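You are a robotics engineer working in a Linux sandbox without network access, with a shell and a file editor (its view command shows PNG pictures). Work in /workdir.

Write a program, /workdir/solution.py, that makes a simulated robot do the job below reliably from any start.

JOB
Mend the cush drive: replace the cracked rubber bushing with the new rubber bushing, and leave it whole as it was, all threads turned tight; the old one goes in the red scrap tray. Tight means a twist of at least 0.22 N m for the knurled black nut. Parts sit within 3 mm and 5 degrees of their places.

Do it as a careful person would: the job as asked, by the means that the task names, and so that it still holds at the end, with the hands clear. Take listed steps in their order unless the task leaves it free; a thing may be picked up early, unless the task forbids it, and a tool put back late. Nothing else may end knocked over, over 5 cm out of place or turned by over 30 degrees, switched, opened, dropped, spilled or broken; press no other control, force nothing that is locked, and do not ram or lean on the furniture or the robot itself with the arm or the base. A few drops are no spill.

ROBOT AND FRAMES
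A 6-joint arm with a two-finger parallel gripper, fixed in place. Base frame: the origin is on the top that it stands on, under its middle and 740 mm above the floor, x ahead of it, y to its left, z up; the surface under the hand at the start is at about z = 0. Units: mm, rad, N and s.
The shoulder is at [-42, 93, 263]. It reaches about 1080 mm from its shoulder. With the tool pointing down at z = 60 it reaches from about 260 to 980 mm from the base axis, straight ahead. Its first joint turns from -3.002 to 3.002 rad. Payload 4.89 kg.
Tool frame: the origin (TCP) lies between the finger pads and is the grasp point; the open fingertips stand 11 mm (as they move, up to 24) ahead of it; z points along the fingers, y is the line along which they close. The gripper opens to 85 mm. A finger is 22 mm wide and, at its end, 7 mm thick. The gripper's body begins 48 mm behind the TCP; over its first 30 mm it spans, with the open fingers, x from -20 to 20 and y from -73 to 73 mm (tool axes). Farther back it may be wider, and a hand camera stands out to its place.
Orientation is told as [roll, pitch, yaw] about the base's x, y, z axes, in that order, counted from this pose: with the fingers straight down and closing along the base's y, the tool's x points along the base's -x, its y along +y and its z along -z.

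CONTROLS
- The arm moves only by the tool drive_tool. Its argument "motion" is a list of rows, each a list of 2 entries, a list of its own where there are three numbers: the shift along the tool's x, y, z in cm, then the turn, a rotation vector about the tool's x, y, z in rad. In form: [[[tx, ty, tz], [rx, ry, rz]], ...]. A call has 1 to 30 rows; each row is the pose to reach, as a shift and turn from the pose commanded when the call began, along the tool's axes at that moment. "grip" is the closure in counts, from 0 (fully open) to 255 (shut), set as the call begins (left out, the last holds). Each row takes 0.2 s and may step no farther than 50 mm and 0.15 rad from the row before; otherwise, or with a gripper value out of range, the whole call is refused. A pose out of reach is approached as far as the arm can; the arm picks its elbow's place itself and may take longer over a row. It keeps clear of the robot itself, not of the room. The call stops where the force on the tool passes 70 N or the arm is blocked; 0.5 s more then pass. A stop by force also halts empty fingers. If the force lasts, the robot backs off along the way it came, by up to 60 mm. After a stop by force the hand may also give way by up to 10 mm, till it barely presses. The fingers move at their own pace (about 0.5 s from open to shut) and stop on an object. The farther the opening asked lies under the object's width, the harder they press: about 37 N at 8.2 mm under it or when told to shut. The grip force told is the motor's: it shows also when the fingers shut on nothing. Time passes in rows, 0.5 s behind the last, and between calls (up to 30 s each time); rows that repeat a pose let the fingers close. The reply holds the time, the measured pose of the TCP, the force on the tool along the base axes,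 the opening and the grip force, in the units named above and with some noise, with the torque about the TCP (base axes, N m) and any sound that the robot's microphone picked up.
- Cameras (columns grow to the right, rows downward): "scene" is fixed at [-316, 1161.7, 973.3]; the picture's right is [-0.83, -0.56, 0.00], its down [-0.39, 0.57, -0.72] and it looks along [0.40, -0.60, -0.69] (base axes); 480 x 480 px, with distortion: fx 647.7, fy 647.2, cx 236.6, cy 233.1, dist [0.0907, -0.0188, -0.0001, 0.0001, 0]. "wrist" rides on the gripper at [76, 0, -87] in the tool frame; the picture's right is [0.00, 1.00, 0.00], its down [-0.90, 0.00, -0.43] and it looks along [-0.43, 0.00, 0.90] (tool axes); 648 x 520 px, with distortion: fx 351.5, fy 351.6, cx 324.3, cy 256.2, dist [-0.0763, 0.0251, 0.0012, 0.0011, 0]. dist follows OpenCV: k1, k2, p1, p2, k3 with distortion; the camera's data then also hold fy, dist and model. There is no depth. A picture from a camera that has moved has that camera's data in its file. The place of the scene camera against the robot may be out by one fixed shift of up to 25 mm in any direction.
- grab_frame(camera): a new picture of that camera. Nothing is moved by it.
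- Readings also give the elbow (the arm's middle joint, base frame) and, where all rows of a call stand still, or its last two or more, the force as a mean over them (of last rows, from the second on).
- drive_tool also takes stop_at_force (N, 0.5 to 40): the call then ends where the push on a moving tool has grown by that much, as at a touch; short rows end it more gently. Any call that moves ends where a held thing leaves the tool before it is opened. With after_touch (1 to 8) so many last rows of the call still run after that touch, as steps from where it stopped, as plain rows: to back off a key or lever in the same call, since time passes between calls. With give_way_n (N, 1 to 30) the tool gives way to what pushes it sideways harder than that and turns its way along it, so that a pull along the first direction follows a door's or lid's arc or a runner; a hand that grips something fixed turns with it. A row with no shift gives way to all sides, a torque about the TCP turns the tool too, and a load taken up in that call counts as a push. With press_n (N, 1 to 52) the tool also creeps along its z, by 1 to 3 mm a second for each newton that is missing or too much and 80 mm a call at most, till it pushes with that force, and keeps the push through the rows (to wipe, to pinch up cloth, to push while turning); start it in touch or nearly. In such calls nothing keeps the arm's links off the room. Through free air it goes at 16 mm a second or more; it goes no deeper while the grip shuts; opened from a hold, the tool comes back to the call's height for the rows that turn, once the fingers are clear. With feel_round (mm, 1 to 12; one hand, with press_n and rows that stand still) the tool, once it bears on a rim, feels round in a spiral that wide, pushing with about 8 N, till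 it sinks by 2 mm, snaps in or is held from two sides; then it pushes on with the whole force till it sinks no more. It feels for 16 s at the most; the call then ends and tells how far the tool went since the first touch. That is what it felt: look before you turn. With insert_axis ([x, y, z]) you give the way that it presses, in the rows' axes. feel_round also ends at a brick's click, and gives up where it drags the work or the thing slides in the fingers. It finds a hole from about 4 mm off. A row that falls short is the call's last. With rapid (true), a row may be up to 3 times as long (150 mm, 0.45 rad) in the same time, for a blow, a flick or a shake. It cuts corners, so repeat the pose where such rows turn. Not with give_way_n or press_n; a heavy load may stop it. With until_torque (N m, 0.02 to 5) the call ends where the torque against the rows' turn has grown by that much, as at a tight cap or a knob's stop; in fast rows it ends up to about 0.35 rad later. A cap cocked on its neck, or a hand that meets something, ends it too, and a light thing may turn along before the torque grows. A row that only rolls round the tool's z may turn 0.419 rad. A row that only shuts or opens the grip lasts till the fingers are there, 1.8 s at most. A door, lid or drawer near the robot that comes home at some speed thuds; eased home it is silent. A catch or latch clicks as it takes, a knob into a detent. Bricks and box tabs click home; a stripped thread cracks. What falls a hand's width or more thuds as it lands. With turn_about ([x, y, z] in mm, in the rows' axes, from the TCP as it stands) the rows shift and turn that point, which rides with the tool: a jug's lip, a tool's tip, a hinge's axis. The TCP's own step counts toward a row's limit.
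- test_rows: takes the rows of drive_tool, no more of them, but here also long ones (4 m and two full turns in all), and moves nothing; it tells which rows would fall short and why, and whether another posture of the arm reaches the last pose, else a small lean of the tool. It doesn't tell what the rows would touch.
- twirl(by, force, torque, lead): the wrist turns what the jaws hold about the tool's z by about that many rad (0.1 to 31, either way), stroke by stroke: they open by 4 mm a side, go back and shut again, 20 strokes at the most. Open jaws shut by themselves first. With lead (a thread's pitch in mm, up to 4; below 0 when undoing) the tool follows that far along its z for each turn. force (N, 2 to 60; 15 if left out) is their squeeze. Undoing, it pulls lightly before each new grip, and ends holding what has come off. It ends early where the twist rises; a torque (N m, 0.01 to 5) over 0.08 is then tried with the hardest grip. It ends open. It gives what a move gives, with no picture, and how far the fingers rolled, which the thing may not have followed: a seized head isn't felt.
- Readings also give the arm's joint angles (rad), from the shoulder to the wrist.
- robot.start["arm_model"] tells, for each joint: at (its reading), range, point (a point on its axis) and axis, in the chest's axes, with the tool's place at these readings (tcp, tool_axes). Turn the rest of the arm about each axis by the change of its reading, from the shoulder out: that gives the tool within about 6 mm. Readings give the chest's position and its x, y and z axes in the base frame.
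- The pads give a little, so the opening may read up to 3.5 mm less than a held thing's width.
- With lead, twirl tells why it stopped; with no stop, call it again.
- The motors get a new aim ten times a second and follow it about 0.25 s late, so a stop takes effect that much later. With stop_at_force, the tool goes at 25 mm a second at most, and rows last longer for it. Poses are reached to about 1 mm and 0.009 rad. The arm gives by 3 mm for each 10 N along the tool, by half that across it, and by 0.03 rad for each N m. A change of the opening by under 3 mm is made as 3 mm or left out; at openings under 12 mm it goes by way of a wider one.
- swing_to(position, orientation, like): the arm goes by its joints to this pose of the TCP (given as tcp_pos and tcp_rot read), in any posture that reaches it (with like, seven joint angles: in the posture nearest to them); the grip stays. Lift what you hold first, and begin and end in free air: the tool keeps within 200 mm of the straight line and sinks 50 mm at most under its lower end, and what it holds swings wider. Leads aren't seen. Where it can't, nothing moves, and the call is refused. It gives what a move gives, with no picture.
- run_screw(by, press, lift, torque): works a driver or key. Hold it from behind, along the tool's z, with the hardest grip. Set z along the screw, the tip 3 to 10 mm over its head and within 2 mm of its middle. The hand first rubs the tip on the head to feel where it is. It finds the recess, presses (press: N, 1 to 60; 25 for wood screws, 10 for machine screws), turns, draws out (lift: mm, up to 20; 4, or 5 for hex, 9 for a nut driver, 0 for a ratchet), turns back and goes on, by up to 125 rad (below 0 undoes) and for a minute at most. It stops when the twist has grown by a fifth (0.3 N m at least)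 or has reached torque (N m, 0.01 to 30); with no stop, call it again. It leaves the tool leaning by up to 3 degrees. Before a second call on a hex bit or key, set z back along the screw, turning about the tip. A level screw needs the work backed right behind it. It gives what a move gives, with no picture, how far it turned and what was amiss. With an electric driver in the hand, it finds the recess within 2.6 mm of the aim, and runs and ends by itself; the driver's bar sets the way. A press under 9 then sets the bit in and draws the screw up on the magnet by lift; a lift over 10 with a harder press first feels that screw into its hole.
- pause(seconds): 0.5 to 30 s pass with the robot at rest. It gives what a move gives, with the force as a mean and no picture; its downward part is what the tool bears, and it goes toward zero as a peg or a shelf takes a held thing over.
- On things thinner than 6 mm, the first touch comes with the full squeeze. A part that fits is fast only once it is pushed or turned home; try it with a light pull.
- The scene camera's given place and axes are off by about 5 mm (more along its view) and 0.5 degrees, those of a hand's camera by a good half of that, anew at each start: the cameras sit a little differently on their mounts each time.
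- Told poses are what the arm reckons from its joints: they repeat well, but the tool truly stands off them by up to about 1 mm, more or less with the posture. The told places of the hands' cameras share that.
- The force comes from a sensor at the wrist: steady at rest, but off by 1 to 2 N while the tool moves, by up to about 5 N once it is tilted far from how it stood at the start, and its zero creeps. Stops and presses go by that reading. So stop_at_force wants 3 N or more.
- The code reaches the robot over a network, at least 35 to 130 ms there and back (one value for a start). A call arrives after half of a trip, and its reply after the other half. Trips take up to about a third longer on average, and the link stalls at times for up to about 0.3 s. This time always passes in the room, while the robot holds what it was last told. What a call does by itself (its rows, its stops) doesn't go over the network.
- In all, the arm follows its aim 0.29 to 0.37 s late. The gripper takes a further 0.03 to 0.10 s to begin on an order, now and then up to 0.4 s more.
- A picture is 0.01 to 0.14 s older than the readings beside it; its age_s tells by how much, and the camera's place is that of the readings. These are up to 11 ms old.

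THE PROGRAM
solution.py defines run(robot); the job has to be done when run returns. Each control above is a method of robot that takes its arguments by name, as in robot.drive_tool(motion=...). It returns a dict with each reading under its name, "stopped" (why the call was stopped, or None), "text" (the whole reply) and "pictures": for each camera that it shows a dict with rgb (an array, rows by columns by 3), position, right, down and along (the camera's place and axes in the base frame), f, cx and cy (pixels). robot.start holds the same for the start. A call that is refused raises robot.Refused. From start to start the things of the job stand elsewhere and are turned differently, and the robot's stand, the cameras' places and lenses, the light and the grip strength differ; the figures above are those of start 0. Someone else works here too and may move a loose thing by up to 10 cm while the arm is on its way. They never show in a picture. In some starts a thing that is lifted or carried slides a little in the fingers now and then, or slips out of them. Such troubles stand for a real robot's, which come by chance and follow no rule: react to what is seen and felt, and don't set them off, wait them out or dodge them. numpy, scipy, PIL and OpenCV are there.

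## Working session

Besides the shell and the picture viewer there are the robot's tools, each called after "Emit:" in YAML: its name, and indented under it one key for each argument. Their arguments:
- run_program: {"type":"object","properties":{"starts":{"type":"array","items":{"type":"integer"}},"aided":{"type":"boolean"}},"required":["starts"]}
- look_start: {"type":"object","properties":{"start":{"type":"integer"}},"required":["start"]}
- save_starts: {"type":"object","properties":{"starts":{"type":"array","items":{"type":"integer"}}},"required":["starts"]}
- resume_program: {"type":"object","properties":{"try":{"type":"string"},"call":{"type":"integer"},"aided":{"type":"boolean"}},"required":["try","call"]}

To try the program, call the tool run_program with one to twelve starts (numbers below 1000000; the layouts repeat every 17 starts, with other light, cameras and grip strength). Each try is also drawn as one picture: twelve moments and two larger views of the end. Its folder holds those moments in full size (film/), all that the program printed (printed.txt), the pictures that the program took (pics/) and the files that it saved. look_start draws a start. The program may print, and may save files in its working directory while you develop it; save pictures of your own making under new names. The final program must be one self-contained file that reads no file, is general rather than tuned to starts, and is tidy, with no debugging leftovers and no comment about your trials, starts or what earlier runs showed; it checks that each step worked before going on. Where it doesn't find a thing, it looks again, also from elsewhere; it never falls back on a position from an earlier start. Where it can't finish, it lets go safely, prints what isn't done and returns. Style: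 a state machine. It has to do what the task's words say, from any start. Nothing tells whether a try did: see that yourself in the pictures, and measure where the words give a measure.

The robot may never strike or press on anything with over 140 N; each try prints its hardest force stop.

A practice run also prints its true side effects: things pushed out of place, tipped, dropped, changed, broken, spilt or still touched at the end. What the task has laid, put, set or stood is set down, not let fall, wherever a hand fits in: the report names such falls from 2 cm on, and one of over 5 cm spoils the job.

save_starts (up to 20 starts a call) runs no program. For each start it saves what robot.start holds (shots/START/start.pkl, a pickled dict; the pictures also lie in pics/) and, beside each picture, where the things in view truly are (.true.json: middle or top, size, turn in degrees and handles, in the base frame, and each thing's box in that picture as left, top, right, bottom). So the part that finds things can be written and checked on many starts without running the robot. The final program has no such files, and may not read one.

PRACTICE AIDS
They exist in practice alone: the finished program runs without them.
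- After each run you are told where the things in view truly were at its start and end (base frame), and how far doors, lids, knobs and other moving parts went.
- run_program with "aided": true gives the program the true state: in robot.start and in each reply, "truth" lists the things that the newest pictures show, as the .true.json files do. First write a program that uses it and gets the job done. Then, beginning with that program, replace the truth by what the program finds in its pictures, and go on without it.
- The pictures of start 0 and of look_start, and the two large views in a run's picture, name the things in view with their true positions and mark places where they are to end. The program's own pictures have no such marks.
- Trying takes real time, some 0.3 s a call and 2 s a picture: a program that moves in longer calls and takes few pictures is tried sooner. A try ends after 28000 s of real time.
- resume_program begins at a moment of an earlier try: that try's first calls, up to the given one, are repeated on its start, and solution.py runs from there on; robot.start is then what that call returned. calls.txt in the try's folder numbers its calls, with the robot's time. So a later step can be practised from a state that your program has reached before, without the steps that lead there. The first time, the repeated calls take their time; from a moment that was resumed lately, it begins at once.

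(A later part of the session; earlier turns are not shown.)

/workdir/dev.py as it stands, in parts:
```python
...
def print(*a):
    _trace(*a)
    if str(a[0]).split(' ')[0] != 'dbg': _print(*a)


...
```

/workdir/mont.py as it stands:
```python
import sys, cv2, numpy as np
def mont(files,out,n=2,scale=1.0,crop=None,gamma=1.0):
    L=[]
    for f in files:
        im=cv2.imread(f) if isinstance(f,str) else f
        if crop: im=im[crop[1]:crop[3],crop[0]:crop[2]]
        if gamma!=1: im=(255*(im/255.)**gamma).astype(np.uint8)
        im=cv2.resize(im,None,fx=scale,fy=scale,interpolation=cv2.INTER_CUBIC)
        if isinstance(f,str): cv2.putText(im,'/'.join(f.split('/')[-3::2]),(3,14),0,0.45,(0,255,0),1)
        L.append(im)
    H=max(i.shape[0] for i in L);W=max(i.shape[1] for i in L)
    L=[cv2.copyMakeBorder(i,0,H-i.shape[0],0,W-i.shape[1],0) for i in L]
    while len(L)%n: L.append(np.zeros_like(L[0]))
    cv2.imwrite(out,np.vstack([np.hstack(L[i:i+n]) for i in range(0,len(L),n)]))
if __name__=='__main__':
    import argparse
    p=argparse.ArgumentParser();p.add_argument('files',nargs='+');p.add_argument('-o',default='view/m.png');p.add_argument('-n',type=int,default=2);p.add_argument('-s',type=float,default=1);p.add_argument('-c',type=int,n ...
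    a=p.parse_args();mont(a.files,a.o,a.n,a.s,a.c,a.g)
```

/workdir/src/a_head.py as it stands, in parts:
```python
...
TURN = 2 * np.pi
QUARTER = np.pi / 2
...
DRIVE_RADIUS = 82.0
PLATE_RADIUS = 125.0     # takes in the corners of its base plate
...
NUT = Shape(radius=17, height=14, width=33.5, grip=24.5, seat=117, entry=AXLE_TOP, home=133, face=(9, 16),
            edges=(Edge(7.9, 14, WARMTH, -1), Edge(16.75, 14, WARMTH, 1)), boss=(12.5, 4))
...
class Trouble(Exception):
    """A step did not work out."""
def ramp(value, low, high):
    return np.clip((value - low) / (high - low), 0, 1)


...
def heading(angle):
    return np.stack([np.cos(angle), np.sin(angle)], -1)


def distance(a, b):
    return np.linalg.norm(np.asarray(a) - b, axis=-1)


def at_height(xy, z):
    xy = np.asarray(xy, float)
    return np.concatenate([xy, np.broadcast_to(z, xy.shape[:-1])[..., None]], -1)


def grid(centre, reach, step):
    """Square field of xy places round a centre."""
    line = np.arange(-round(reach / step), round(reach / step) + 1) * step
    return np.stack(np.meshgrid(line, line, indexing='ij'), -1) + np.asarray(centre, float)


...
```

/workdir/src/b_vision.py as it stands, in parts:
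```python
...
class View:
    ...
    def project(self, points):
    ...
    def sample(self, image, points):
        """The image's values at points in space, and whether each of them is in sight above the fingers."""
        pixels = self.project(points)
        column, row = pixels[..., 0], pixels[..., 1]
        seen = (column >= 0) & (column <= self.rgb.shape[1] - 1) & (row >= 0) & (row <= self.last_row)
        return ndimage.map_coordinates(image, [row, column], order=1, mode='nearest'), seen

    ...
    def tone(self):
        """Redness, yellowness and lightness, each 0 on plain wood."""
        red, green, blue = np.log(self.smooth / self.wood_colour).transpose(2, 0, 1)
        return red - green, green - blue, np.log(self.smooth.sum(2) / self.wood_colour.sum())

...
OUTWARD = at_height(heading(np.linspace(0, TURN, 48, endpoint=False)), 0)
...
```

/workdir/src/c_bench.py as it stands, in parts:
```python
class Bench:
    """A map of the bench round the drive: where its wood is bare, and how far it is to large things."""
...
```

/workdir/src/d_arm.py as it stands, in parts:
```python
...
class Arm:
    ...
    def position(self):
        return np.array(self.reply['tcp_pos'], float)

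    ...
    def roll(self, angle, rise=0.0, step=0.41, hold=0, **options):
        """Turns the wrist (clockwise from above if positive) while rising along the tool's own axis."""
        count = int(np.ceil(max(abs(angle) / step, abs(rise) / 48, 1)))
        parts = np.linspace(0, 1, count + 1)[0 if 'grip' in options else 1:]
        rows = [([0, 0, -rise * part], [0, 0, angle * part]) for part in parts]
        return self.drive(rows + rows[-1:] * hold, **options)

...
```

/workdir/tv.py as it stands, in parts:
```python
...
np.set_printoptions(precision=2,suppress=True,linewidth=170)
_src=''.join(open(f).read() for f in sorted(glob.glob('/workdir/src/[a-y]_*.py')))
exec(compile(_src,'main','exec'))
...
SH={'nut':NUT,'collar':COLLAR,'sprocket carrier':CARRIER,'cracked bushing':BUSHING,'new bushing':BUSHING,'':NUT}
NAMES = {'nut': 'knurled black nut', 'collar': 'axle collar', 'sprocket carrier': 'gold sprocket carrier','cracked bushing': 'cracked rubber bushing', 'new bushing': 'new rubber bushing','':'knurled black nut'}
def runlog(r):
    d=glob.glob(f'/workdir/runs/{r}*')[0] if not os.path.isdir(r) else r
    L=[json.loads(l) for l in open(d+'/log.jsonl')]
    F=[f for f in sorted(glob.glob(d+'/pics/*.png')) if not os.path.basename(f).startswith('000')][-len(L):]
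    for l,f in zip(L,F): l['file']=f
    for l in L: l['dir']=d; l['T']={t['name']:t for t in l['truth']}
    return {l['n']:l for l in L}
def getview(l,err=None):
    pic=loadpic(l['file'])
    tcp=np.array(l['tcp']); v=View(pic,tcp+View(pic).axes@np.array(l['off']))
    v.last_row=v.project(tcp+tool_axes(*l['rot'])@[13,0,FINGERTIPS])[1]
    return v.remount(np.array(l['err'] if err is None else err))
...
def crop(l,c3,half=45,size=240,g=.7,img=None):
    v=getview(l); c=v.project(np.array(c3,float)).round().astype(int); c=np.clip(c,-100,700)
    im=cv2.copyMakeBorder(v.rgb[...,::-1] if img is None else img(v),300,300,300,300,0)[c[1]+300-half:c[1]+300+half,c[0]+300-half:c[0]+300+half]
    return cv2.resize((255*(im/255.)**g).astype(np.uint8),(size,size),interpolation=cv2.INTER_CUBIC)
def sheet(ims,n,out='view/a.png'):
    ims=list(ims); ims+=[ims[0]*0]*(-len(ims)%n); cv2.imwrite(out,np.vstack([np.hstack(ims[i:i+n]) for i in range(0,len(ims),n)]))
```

```bash
cd /workdir; grep -v "^  [0-9]* t" runs/023_start10/trace.txt | cut -c1-170 | awk '/FIT \(nut/{f=1} f' | grep -v "^== RE" | uniq -f 1 | cut -c1-140| head -100; python3 - <<'E'
import sys; sys.path.insert(0,'/workdir')
from tv import *
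L=runlog('023_start10')
ims=[]
for n,l in L.items():
    if n>305 and l['tcp'][2]<150 and 'knurled black nut' in l['T']:
        t=l['T']['knurled black nut']; im=crop(l,t['centre'],50,240); cv2.putText(im,f"{n} {t['tilt']}",(3,15),0,.5,(0,255,0)); ims.append(im)
sheet(ims,6)
E
```

```text
FIT (nut): the part slipped out of the fingers
  297 PIC ([679.0, 193.0, 7.0], 74.0, 180)
dbg seat 0.15 [ 0.  0. -1.]
dbg stray 0.97 [678.  191.6  12. ]
  310 PIC ([679.0, 193.0, 7.0], 74.0, 180)
dbg make_out 0.68 -0.64 -1.07 Sighting(xy=array([678.7, 193.1]), stance=<Stance.INVERTED: 3>, yaw=0.0)
-- nut BENCH INVERTED [678.7 193.1] foot 0.0 yaw 0 goal HOME tries 3 (after call 310)
== PICK_UP nut (after call 310)
  313 PIC ([679.0, 193.0, 7.0], 74.0, 180)
dbg lying 0.72
dbg make_out 0.52 -0.03 -1.63 Sighting(xy=array([680.7, 187.1]), stance=<Stance.LYING: 2>, yaw=np.float64(5.410520681182422))
dbg lying 0.46
dbg make_out 0.17 -1.72 0.0 None
dbg lying 0.45
dbg make_out 0.15 -1.24 0.27 None
dbg lying 0.28
dbg make_out 0.22 -1.71 0.01 None
PICK_UP (nut): it is not where it was
  320 PIC ([679.0, 193.0, 7.0], 74.0, 180)
dbg seat 0.16 [ 0.  0. -2.]
dbg stray 0.97 [678.  191.6  12. ]
  333 PIC ([679.0, 193.0, 7.0], 74.0, 180)
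dbg lying 0.72
dbg make_out 0.48 -0.0 -1.5 Sighting(xy=array([680. , 186.6]), stance=<Stance.LYING: 2>, yaw=np.float64(5.235987755982989))
dbg lying 0.46
dbg make_out 0.16 -1.74 -0.01 None
dbg lying 0.44
dbg make_out 0.2 -1.23 0.28 None
dbg lying 0.29
dbg make_out 0.26 -1.74 -0.01 None
-- nut ASTRAY LYING [678.  191.6] foot 0.0 yaw 0 goal HOME tries 5 (after call 333)
== FISH_OUT nut (after call 333)
-- nut HAND LYING [678.  191.6] foot 0.0 yaw 0 goal BENCH tries 5 (after call 338)
== PARK nut (after call 338)
  349 PIC ([757.0, -25.0, 7.0], 44.0, 180)
dbg seat 0.14 [ 0.  0. -1.]
dbg stray 0.98 [756.  -24.4  12. ]
  362 PIC ([757.0, -25.0, 7.0], 44.0, 180)
dbg make_out 0.61 -0.68 -0.76 Sighting(xy=array([756.5, -24.8]), stance=<Stance.INVERTED: 3>, yaw=0.0)
-- nut BENCH INVERTED [756.5 -24.8] foot 0.0 yaw 0 goal BENCH tries 6 (after call 362)
-- nut BENCH INVERTED [756.5 -24.8] foot 0.0 yaw 0 goal HOME tries 6 (after call 362)
== PICK_UP nut (after call 362)
  365 PIC ([757.0, -25.0, 7.0], 44.0, 180)
dbg lying 0.69
dbg make_out 0.55 -0.01 -1.71 Sighting(xy=array([754.5, -30.8]), stance=<Stance.LYING: 2>, yaw=np.float64(4.363323129985823))
PICK_UP (nut): it is not where it was
  373 PIC ([757.0, -25.0, 7.0], 44.0, 180)
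dbg seat 0.14 [ 0.  0. -1.]
dbg stray 0.35 None
-- nut LOST INVERTED [756.5 -24.8] foot 0.0 yaw 0 goal HOME tries 8 (after call 384)
== SEARCH nut (after call 384)
dbg make_out 0.72 -0.68 -0.61 Sighting(xy=array([757.5, -24.6]), stance=<Stance.INVERTED: 3>, yaw=0.0)
  386 PIC ([757.0, -25.0, 7.0], 44.0, 180)
dbg make_out 0.61 -0.68 -0.76 Sighting(xy=array([756.5, -25. ]), stance=<Stance.INVERTED: 3>, yaw=0.0)
-- nut BENCH INVERTED [756.5 -25. ] foot 0.0 yaw 0 goal HOME tries 8 (after call 386)
== PICK_UP nut (after call 386)
  389 PIC ([757.0, -25.0, 7.0], 44.0, 180)
dbg lying 0.68
dbg make_out 0.58 -0.0 -1.69 Sighting(xy=array([754.5, -31. ]), stance=<Stance.LYING: 2>, yaw=np.float64(4.537856055185257))
PICK_UP (nut): it is not where it was
  397 PIC ([757.0, -25.0, 7.0], 44.0, 180)
dbg seat 0.14 [ 0.  0. -1.]
dbg stray 0.35 None
-- nut LOST INVERTED [756.5 -25. ] foot 0.0 yaw 0 goal HOME tries 10 (after call 408)
== SEARCH nut (after call 408)
dbg make_out 0.71 -0.68 -0.6 Sighting(xy=array([757.4, -24.6]), stance=<Stance.INVERTED: 3>, yaw=0.0)
  410 PIC ([757.0, -25.0, 7.0], 44.0, 180)
dbg make_out 0.62 -0.68 -0.78 Sighting(xy=array([756.6, -24.8]), stance=<Stance.INVERTED: 3>, yaw=0.0)
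-- nut BENCH INVERTED [756.6 -24.8] foot 0.0 yaw 0 goal HOME tries 10 (after call 410)
== PICK_UP nut (after call 410)
  413 PIC ([757.0, -25.0, 7.0], 44.0, 180)
dbg lying 0.69
dbg make_out 0.59 -0.0 -1.66 Sighting(xy=array([754.6, -30.8]), stance=<Stance.LYING: 2>, yaw=np.float64(4.537856055185257))
PICK_UP (nut): it is not where it was
  421 PIC ([757.0, -25.0, 7.0], 44.0, 180)
dbg seat 0.16 [ 0.  0. -1.]
dbg stray 0.35 None
-- nut LOST INVERTED [756.6 -24.8] foot 0.0 yaw 0 goal HOME tries 12 (after call 432)
== SEARCH nut (after call 432)
dbg make_out 0.69 -0.68 -0.59 Sighting(xy=array([757.2, -24.5]), stance=<Stance.INVERTED: 3>, yaw=0.0)
  434 PIC ([757.0, -25.0, 7.0], 44.0, 180)
dbg make_out 0.64 -0.68 -0.78 Sighting(xy=array([756.5, -25.2]), stance=<Stance.INVERTED: 3>, yaw=0.0)
-- nut BENCH INVERTED [756.5 -25.2] foot 0.0 yaw 0 goal HOME tries 12 (after call 434)
== PICK_UP nut (after call 434)
  437 PIC ([757.0, -25.0, 7.0], 44.0, 180)
dbg make_out 0.61 -0.68 -0.79 Sighting(xy=array([756.7, -24.9]), stance=<Stance.INVERTED: 3>, yaw=0.0)
== TIP_OVER nut (after call 437)
  459 PIC ([565.0, 100.0, 17.0], 19.0, 90)
dbg seat 0.15 [ 0.   0.  -1.5]
dbg stray 0.88 [564.  101.6  12. ]
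  472 PIC ([565.0, 100.0, 17.0], 19.0, 90)
dbg lying 0.8
dbg make_out 0.14 -0.69 -1.07 Sighting(xy=array([563. ,  99.6]), stance=<Stance.LYING: 2>, yaw=np.float64(2.0943951023931953))
-- nut BENCH LYING [563.   99.6] foot 0.0 yaw 120 goal HOME tries 13 (after call 472)
== PICK_UP nut (after call 472)
  475 PIC ([565.0, 100.0, 17.0], 19.0, 90)
dbg lying 0.81
dbg make_out 0.14 -0.68 -1.01 Sighting(xy=array([564. , 100.6]), stance=<Stance.LYING: 2>, yaw=np.float64(2.0943951023931953))
== TIP_OVER nut (after call 475)
  499 PIC ([757.0, -27.0, 7.0], 106.0, 180)
```

View /workdir/view/a.png

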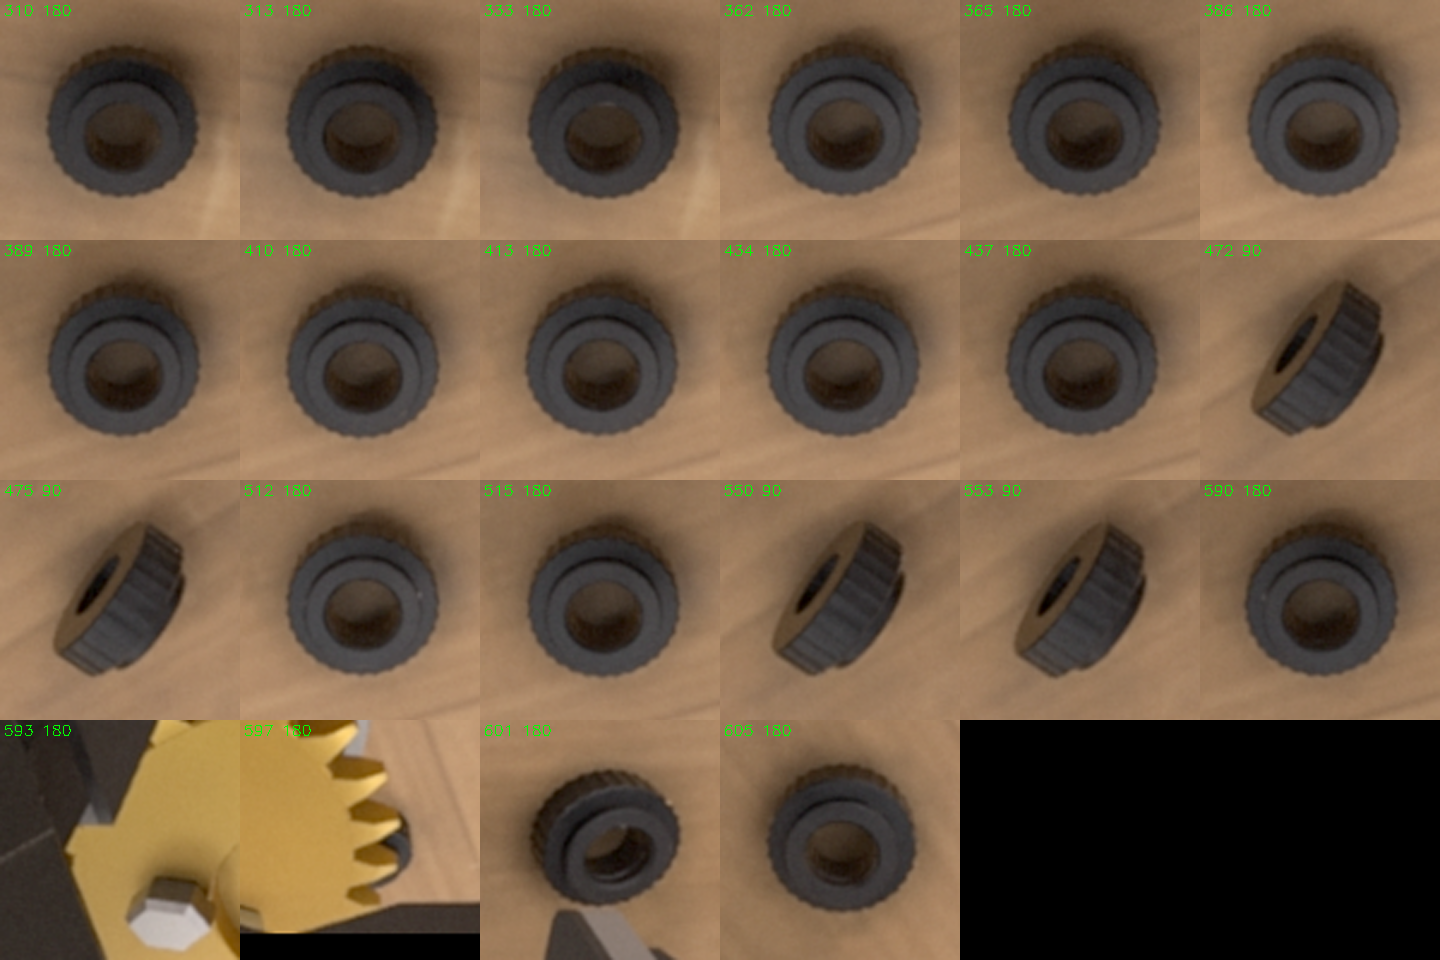

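```bash
cd /workdir; cat > /tmp/v2.py <<'E'
import sys; sys.path.insert(0,'/workdir')
from tv import *
def rounds(L):
    """lookout rounds: lists of six log entries"""
    E=[l for l in L.values() if l['state'] in('REVIEW','TRUE_CAMERA') and l['tcp'][2]>205 and l['width']>80 and distance(l['tcp'][:2],l['axle'])<12]
    return [E[i:i+6] for i in range(0,len(E)-5,6)]
if __name__=='__main__':
    ims=[]
    R=rounds(runlog('023_start8')); R2=rounds(runlog('023_start10'))
    for r,z in ((R[0],120),(R[2],110),(R[3],110),(R2[8],110)):
        for l in r: ims.append(crop(l,[*l['axle'],z],60 if l['tcp'][2]<300 else 40,220))
    for l in R[5]: ims.append(crop(l,[425,-318,74],60 if l['tcp'][2]<300 else 40,220))
    for l in R2[4]: ims.append(crop(l,[389,-42,20],60 if l['tcp'][2]<300 else 40,220))
    sheet(ims,6)
E
python3 /tmp/v2.py
```

```text
(no output)
```

View /workdir/view/a.png

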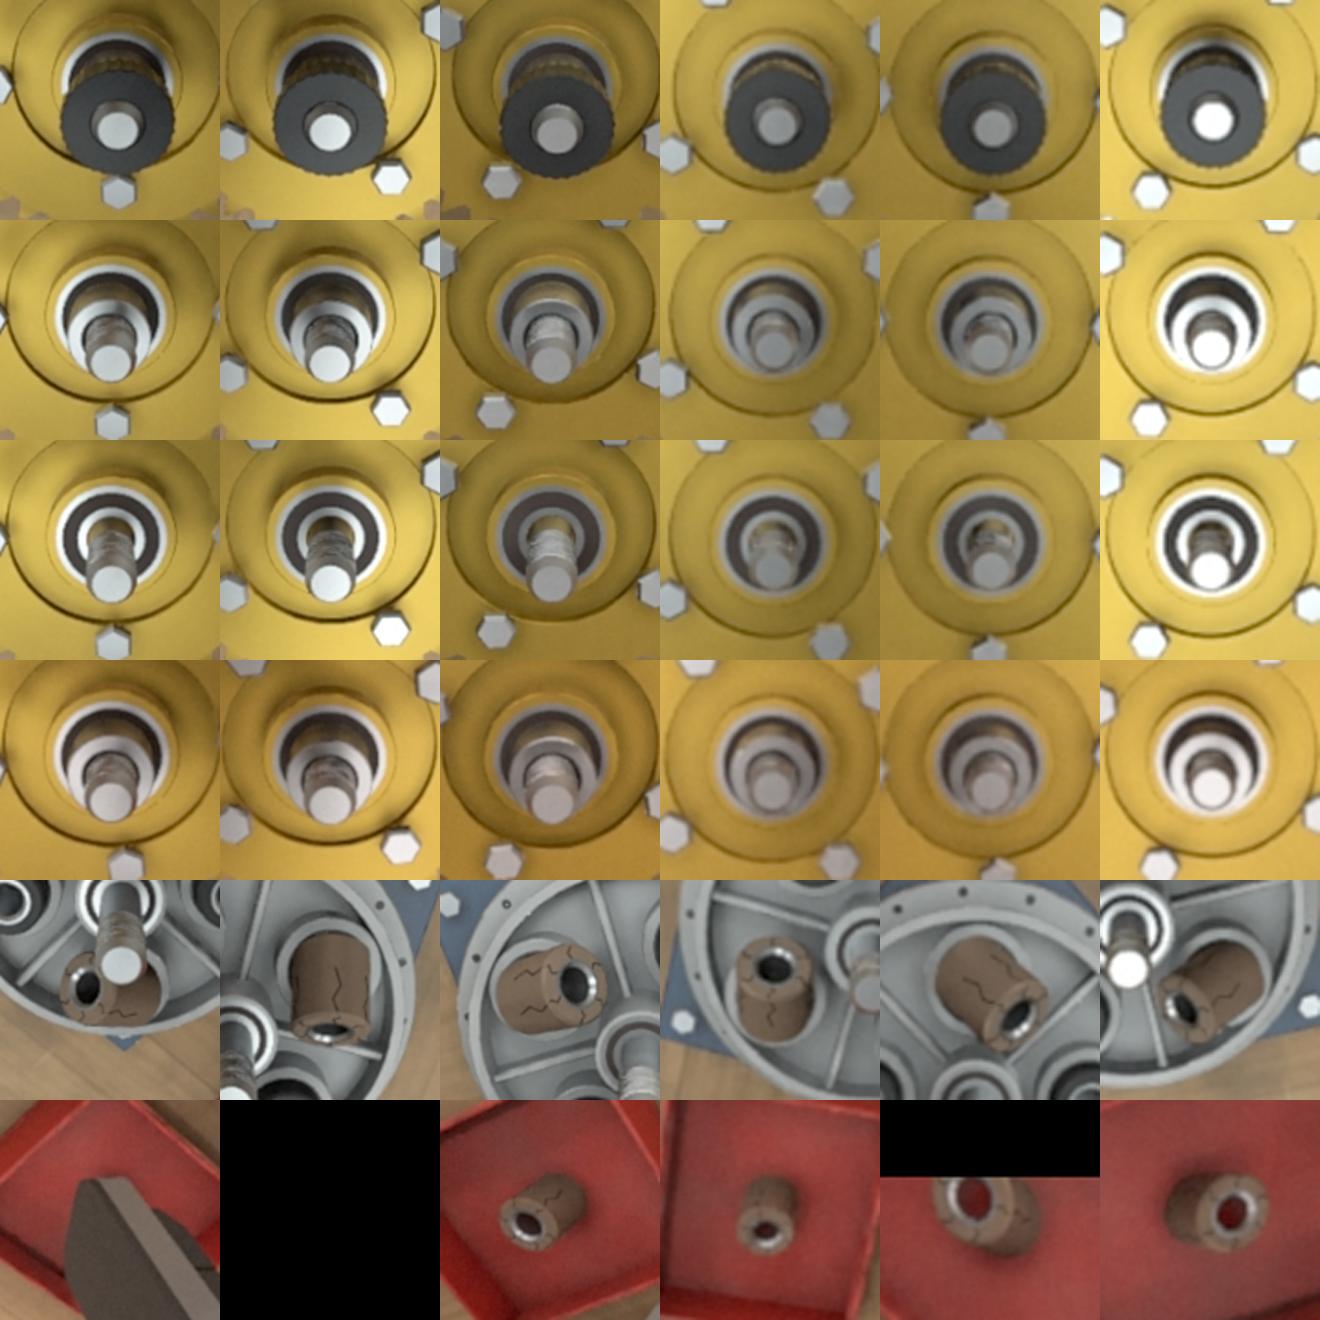

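```bash
cd /workdir; cat > /tmp/v3.py <<'E'
import sys; sys.path.insert(0,'/workdir'); sys.path.insert(0,'/tmp')
from tv import *
from v2 import rounds
ims=[]
for r,k in (('023_start8',0),('023_start8',5),('023_start10',0),('023_start10',4)):
    R=rounds(runlog(r)); V=[getview(l,R[1][0]['err']) for l in R[k]]; ax=np.array(R[1][0]['axle'])
    b=Bench(ax,V)
    im=np.zeros(b.bare.shape+(3,),np.uint8); im[b.bare]=(60,110,160); im[b.red]=(0,0,200); im[b.from_large<8]+=np.uint8([120,0,0])
    ims.append(cv2.resize(im,None,fx=2,fy=2,interpolation=0))
    mos=sum(np.stack([v.sample(v.rgb[...,c],at_height(b.places,0))[0] for c in (2,1,0)],-1)*v.sample(v.red,at_height(b.places,0))[1][...,None] for v in V[3:])/np.maximum(sum(v.sample(v.red,at_height(b.places,0))[1] for v in V[3:]),1)[...,None]
    ims.append(cv2.resize(mos.astype(np.uint8),None,fx=2,fy=2,interpolation=0))
sheet(ims,4)
E
python3 /tmp/v3.py
```

```text
(no output)
```

View /workdir/view/a.png

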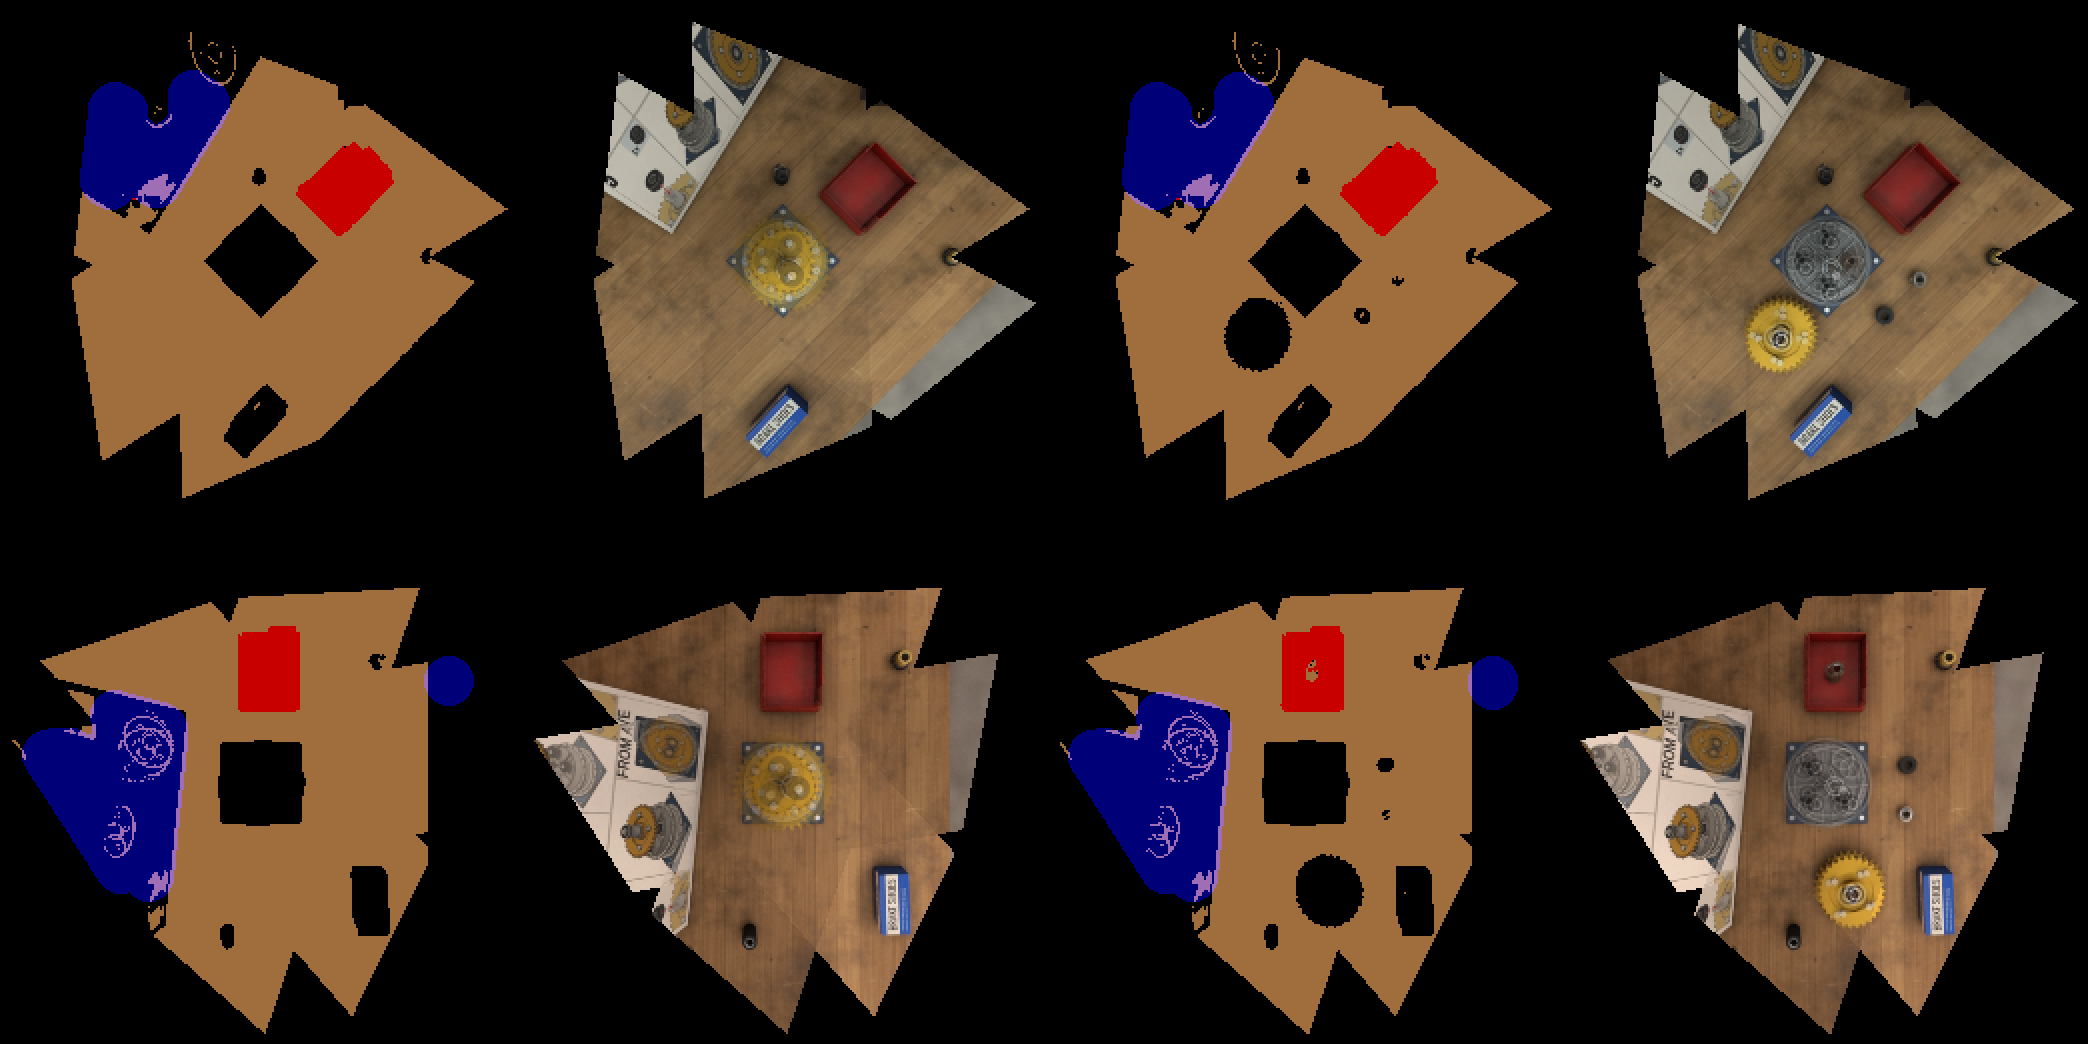

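```bash
cd /workdir; python3 - <<'E'
open('src/c_bench.py','w').write('''

class Bench:
    """A map of the bench round the drive: where its wood is bare, and where its open, known part ends."""
    STEP = 4.0

    def __init__(self, drive, views):
        self.drive = drive
        self.places = grid(drive, 520, self.STEP)
        self.bare, self.red = np.zeros((2, *self.places.shape[:2]), bool)
        points = at_height(self.places, 0)
        for view in views:
            wood, shown = view.sample(cv2.GaussianBlur(view.wood, (0, 0), 1.5), points)
            for z in (0, 50, 100):
                passing = points + (view.position - points) * z / view.position[2]
                shown &= distance(passing[..., :2], drive) > DRIVE_RADIUS
            self.bare |= shown & (wood > 0.45)
            self.red |= shown & (view.sample(view.red, points)[0] > 0.5)
        plate = distance(self.places, drive) < PLATE_RADIUS
        labels, _ = ndimage.label(ndimage.binary_opening(self.bare | self.red | plate, iterations=3))
        known = ndimage.binary_fill_holes(labels == labels[plate].max())
        self.from_edge = self.room_in(known) - self.room_in(~known)

    def room_in(self, area):
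        """For each place, the distance to the nearest one outside an area."""
        return ndimage.distance_transform_edt(area) * self.STEP

    def lookup(self, field, xy):
        cells = (np.atleast_2d(xy) - self.places[0, 0]) / self.STEP
        return ndimage.map_coordinates(field, np.moveaxis(cells, -1, 0), order=1, mode='nearest')

    def best_spot(self, radius, reachable, taken):
        """A place to set a part down: near the drive, and clear of all else and of the taken (xy, radius)."""
        room = self.room_in(np.pad(self.bare & (self.from_edge > 0), 1))[1:-1, 1:-1]
        for xy, other in taken:
            room = np.minimum(room, distance(self.places, xy) - other)
        away = distance(self.places, self.drive)
        score = np.minimum(room - radius, 45) + 0.3 * np.minimum(self.from_edge, 120) - 0.25 * away
        score[(room < radius + 14) | (away < 150) | ~reachable(self.places)] = -np.inf
        if np.isinf(score.max()):
            raise Trouble('there is no free place on the bench')
        return self.places[np.unravel_index(score.argmax(), score.shape)]

    def hand_gaps(self, xy, radius, yaws, opening, lean):
        """For each yaw, the gaps that fingers, knuckles, camera and wrist keep with the hand down on a part at xy."""
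        along, across = heading(yaws)[:, None], heading(yaws + QUARTER)[:, None] * [[1], [-1]]
        fingers, knuckles = xy + across * (opening / 2 + 4), xy + across * (opening / 2 + 22)
        camera = xy - along * (76 * np.cos(lean) - 87 * np.sin(lean))
        wrist = xy + along * np.sin(lean) * [[100], [220]]
        room = self.room_in(self.bare | self.red | (distance(self.places, xy) < radius + 10))
        gaps = [self.lookup(room, fingers) - 12]
        for points, size, overhang in (knuckles, 12, 0), (camera, 15, 15), (wrist, 45, 20):
            gaps += [distance(points, self.drive) - DRIVE_RADIUS - size, self.lookup(self.from_edge, points) + overhang]
        return np.concatenate(gaps, 1)
''')
E
cat > /tmp/t6.py <<'E'
import sys; sys.path.insert(0,'/workdir')
from tv import *
def om(view, shape, xy, yaw, mode):
    step=.5; n=60
    middle = at_height(xy, shape.radius)
    axes = Rotation.from_euler('yz', [-QUARTER, yaw]).as_matrix()
    boss_radius, boss_height = shape.boss or (shape.radius, 0)
    outline = np.zeros((2*n+1, 2*n+1), np.uint8)
    for radius, ends in (boss_radius, (0, boss_height)), (shape.radius, (boss_height, shape.height)):
        rims = np.concatenate([radius * OUTWARD + [0, 0, z - shape.height / 2] for z in ends]) @ axes.T
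        rays = middle + rims - view.position
        level = rims[:, :2] - rays[:, :2] * rims[:, 2:] / rays[:, 2:]
        cv2.fillConvexPoly(outline, cv2.convexHull(((level[:, ::-1]/step + n) * 16).astype(np.int32)), 1, shift=4)
    K=cv2.getStructuringElement(cv2.MORPH_ELLIPSE,(9,9))
    border = cv2.dilate(outline, K) - outline; inner=outline-cv2.erode(outline,K)
    places = grid(xy, n*step+12, step)
    m = np.maximum(view.plain, ramp(view.tone[2],-.25,-.8)) if mode else view.plain
    plain = view.sample(m, at_height(places, middle[2]))[0].astype(np.float32)
    match = cv2.matchTemplate(plain, (inner / inner.sum() - border / border.sum()).astype(np.float32), cv2.TM_CCORR)
    return match.max(), places[n:-n, n:-n][np.unravel_index(match.argmax(), match.shape)]
ims=[]
for r in ('022','023_start10'):
    for n,l in runlog(r).items():
        t=l['T'].get('knurled black nut')
        if t and t['tilt']==90 and l['tcp'][2]<260 and distance(l['tcp'][:2],t['centre'][:2])<40 and l['width']>40:
            v=getview(l); c=np.array(t['centre'],float); im=crop(l,c,45 if l['tcp'][2]<200 else 25,270); out=[]
            for mode,col in ((0,(0,0,255)),(1,(0,255,0))):
                Y=np.linspace(0,TURN,72,endpoint=False); M=[om(v,NUT,c[:2],y,mode) for y in Y]; s=np.array([m[0] for m in M]); k=s.argmax()
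                opp=np.roll(s,36-k)[:0:-1]; opp=max(s[(k+36+d)%72] for d in range(-4,5))
                d=v.project(c+[*heading(Y[k]),0])-v.project(c); d/=distance(d,0)
                cv2.line(im,(135,135),tuple((135+d*(100-20*mode)).astype(int).tolist()),col,2-mode); out.append('%.2f/%.2f %d %.1f'%(s[k],opp,np.degrees(Y[k]),distance(M[k][1],c[:2])))
            print(r,n,out); ims.append(im)
sheet(ims,5)
E
python3 /tmp/t6.py
```

```text
022 81 ['0.63/0.56 150 1.1', '0.61/0.54 155 0.5']
022 84 ['0.67/0.61 150 1.1', '0.62/0.57 150 1.0']
022 86 ['0.61/0.57 150 1.1', '0.60/0.52 150 0.7']
022 88 ['0.81/0.63 155 0.7', '0.54/0.40 155 0.7']
022 91 ['0.58/0.53 150 0.7', '0.60/0.49 155 1.1']
022 96 ['0.57/0.56 330 3.2', '0.63/0.61 330 3.6']
023_start10 472 ['0.62/0.51 115 1.0', '0.65/0.50 110 0.5']
023_start10 475 ['0.62/0.51 115 0.7', '0.64/0.51 110 0.7']
023_start10 550 ['0.61/0.49 115 1.0', '0.63/0.50 110 0.5']
023_start10 553 ['0.64/0.51 115 1.1', '0.65/0.51 110 0.7']
```

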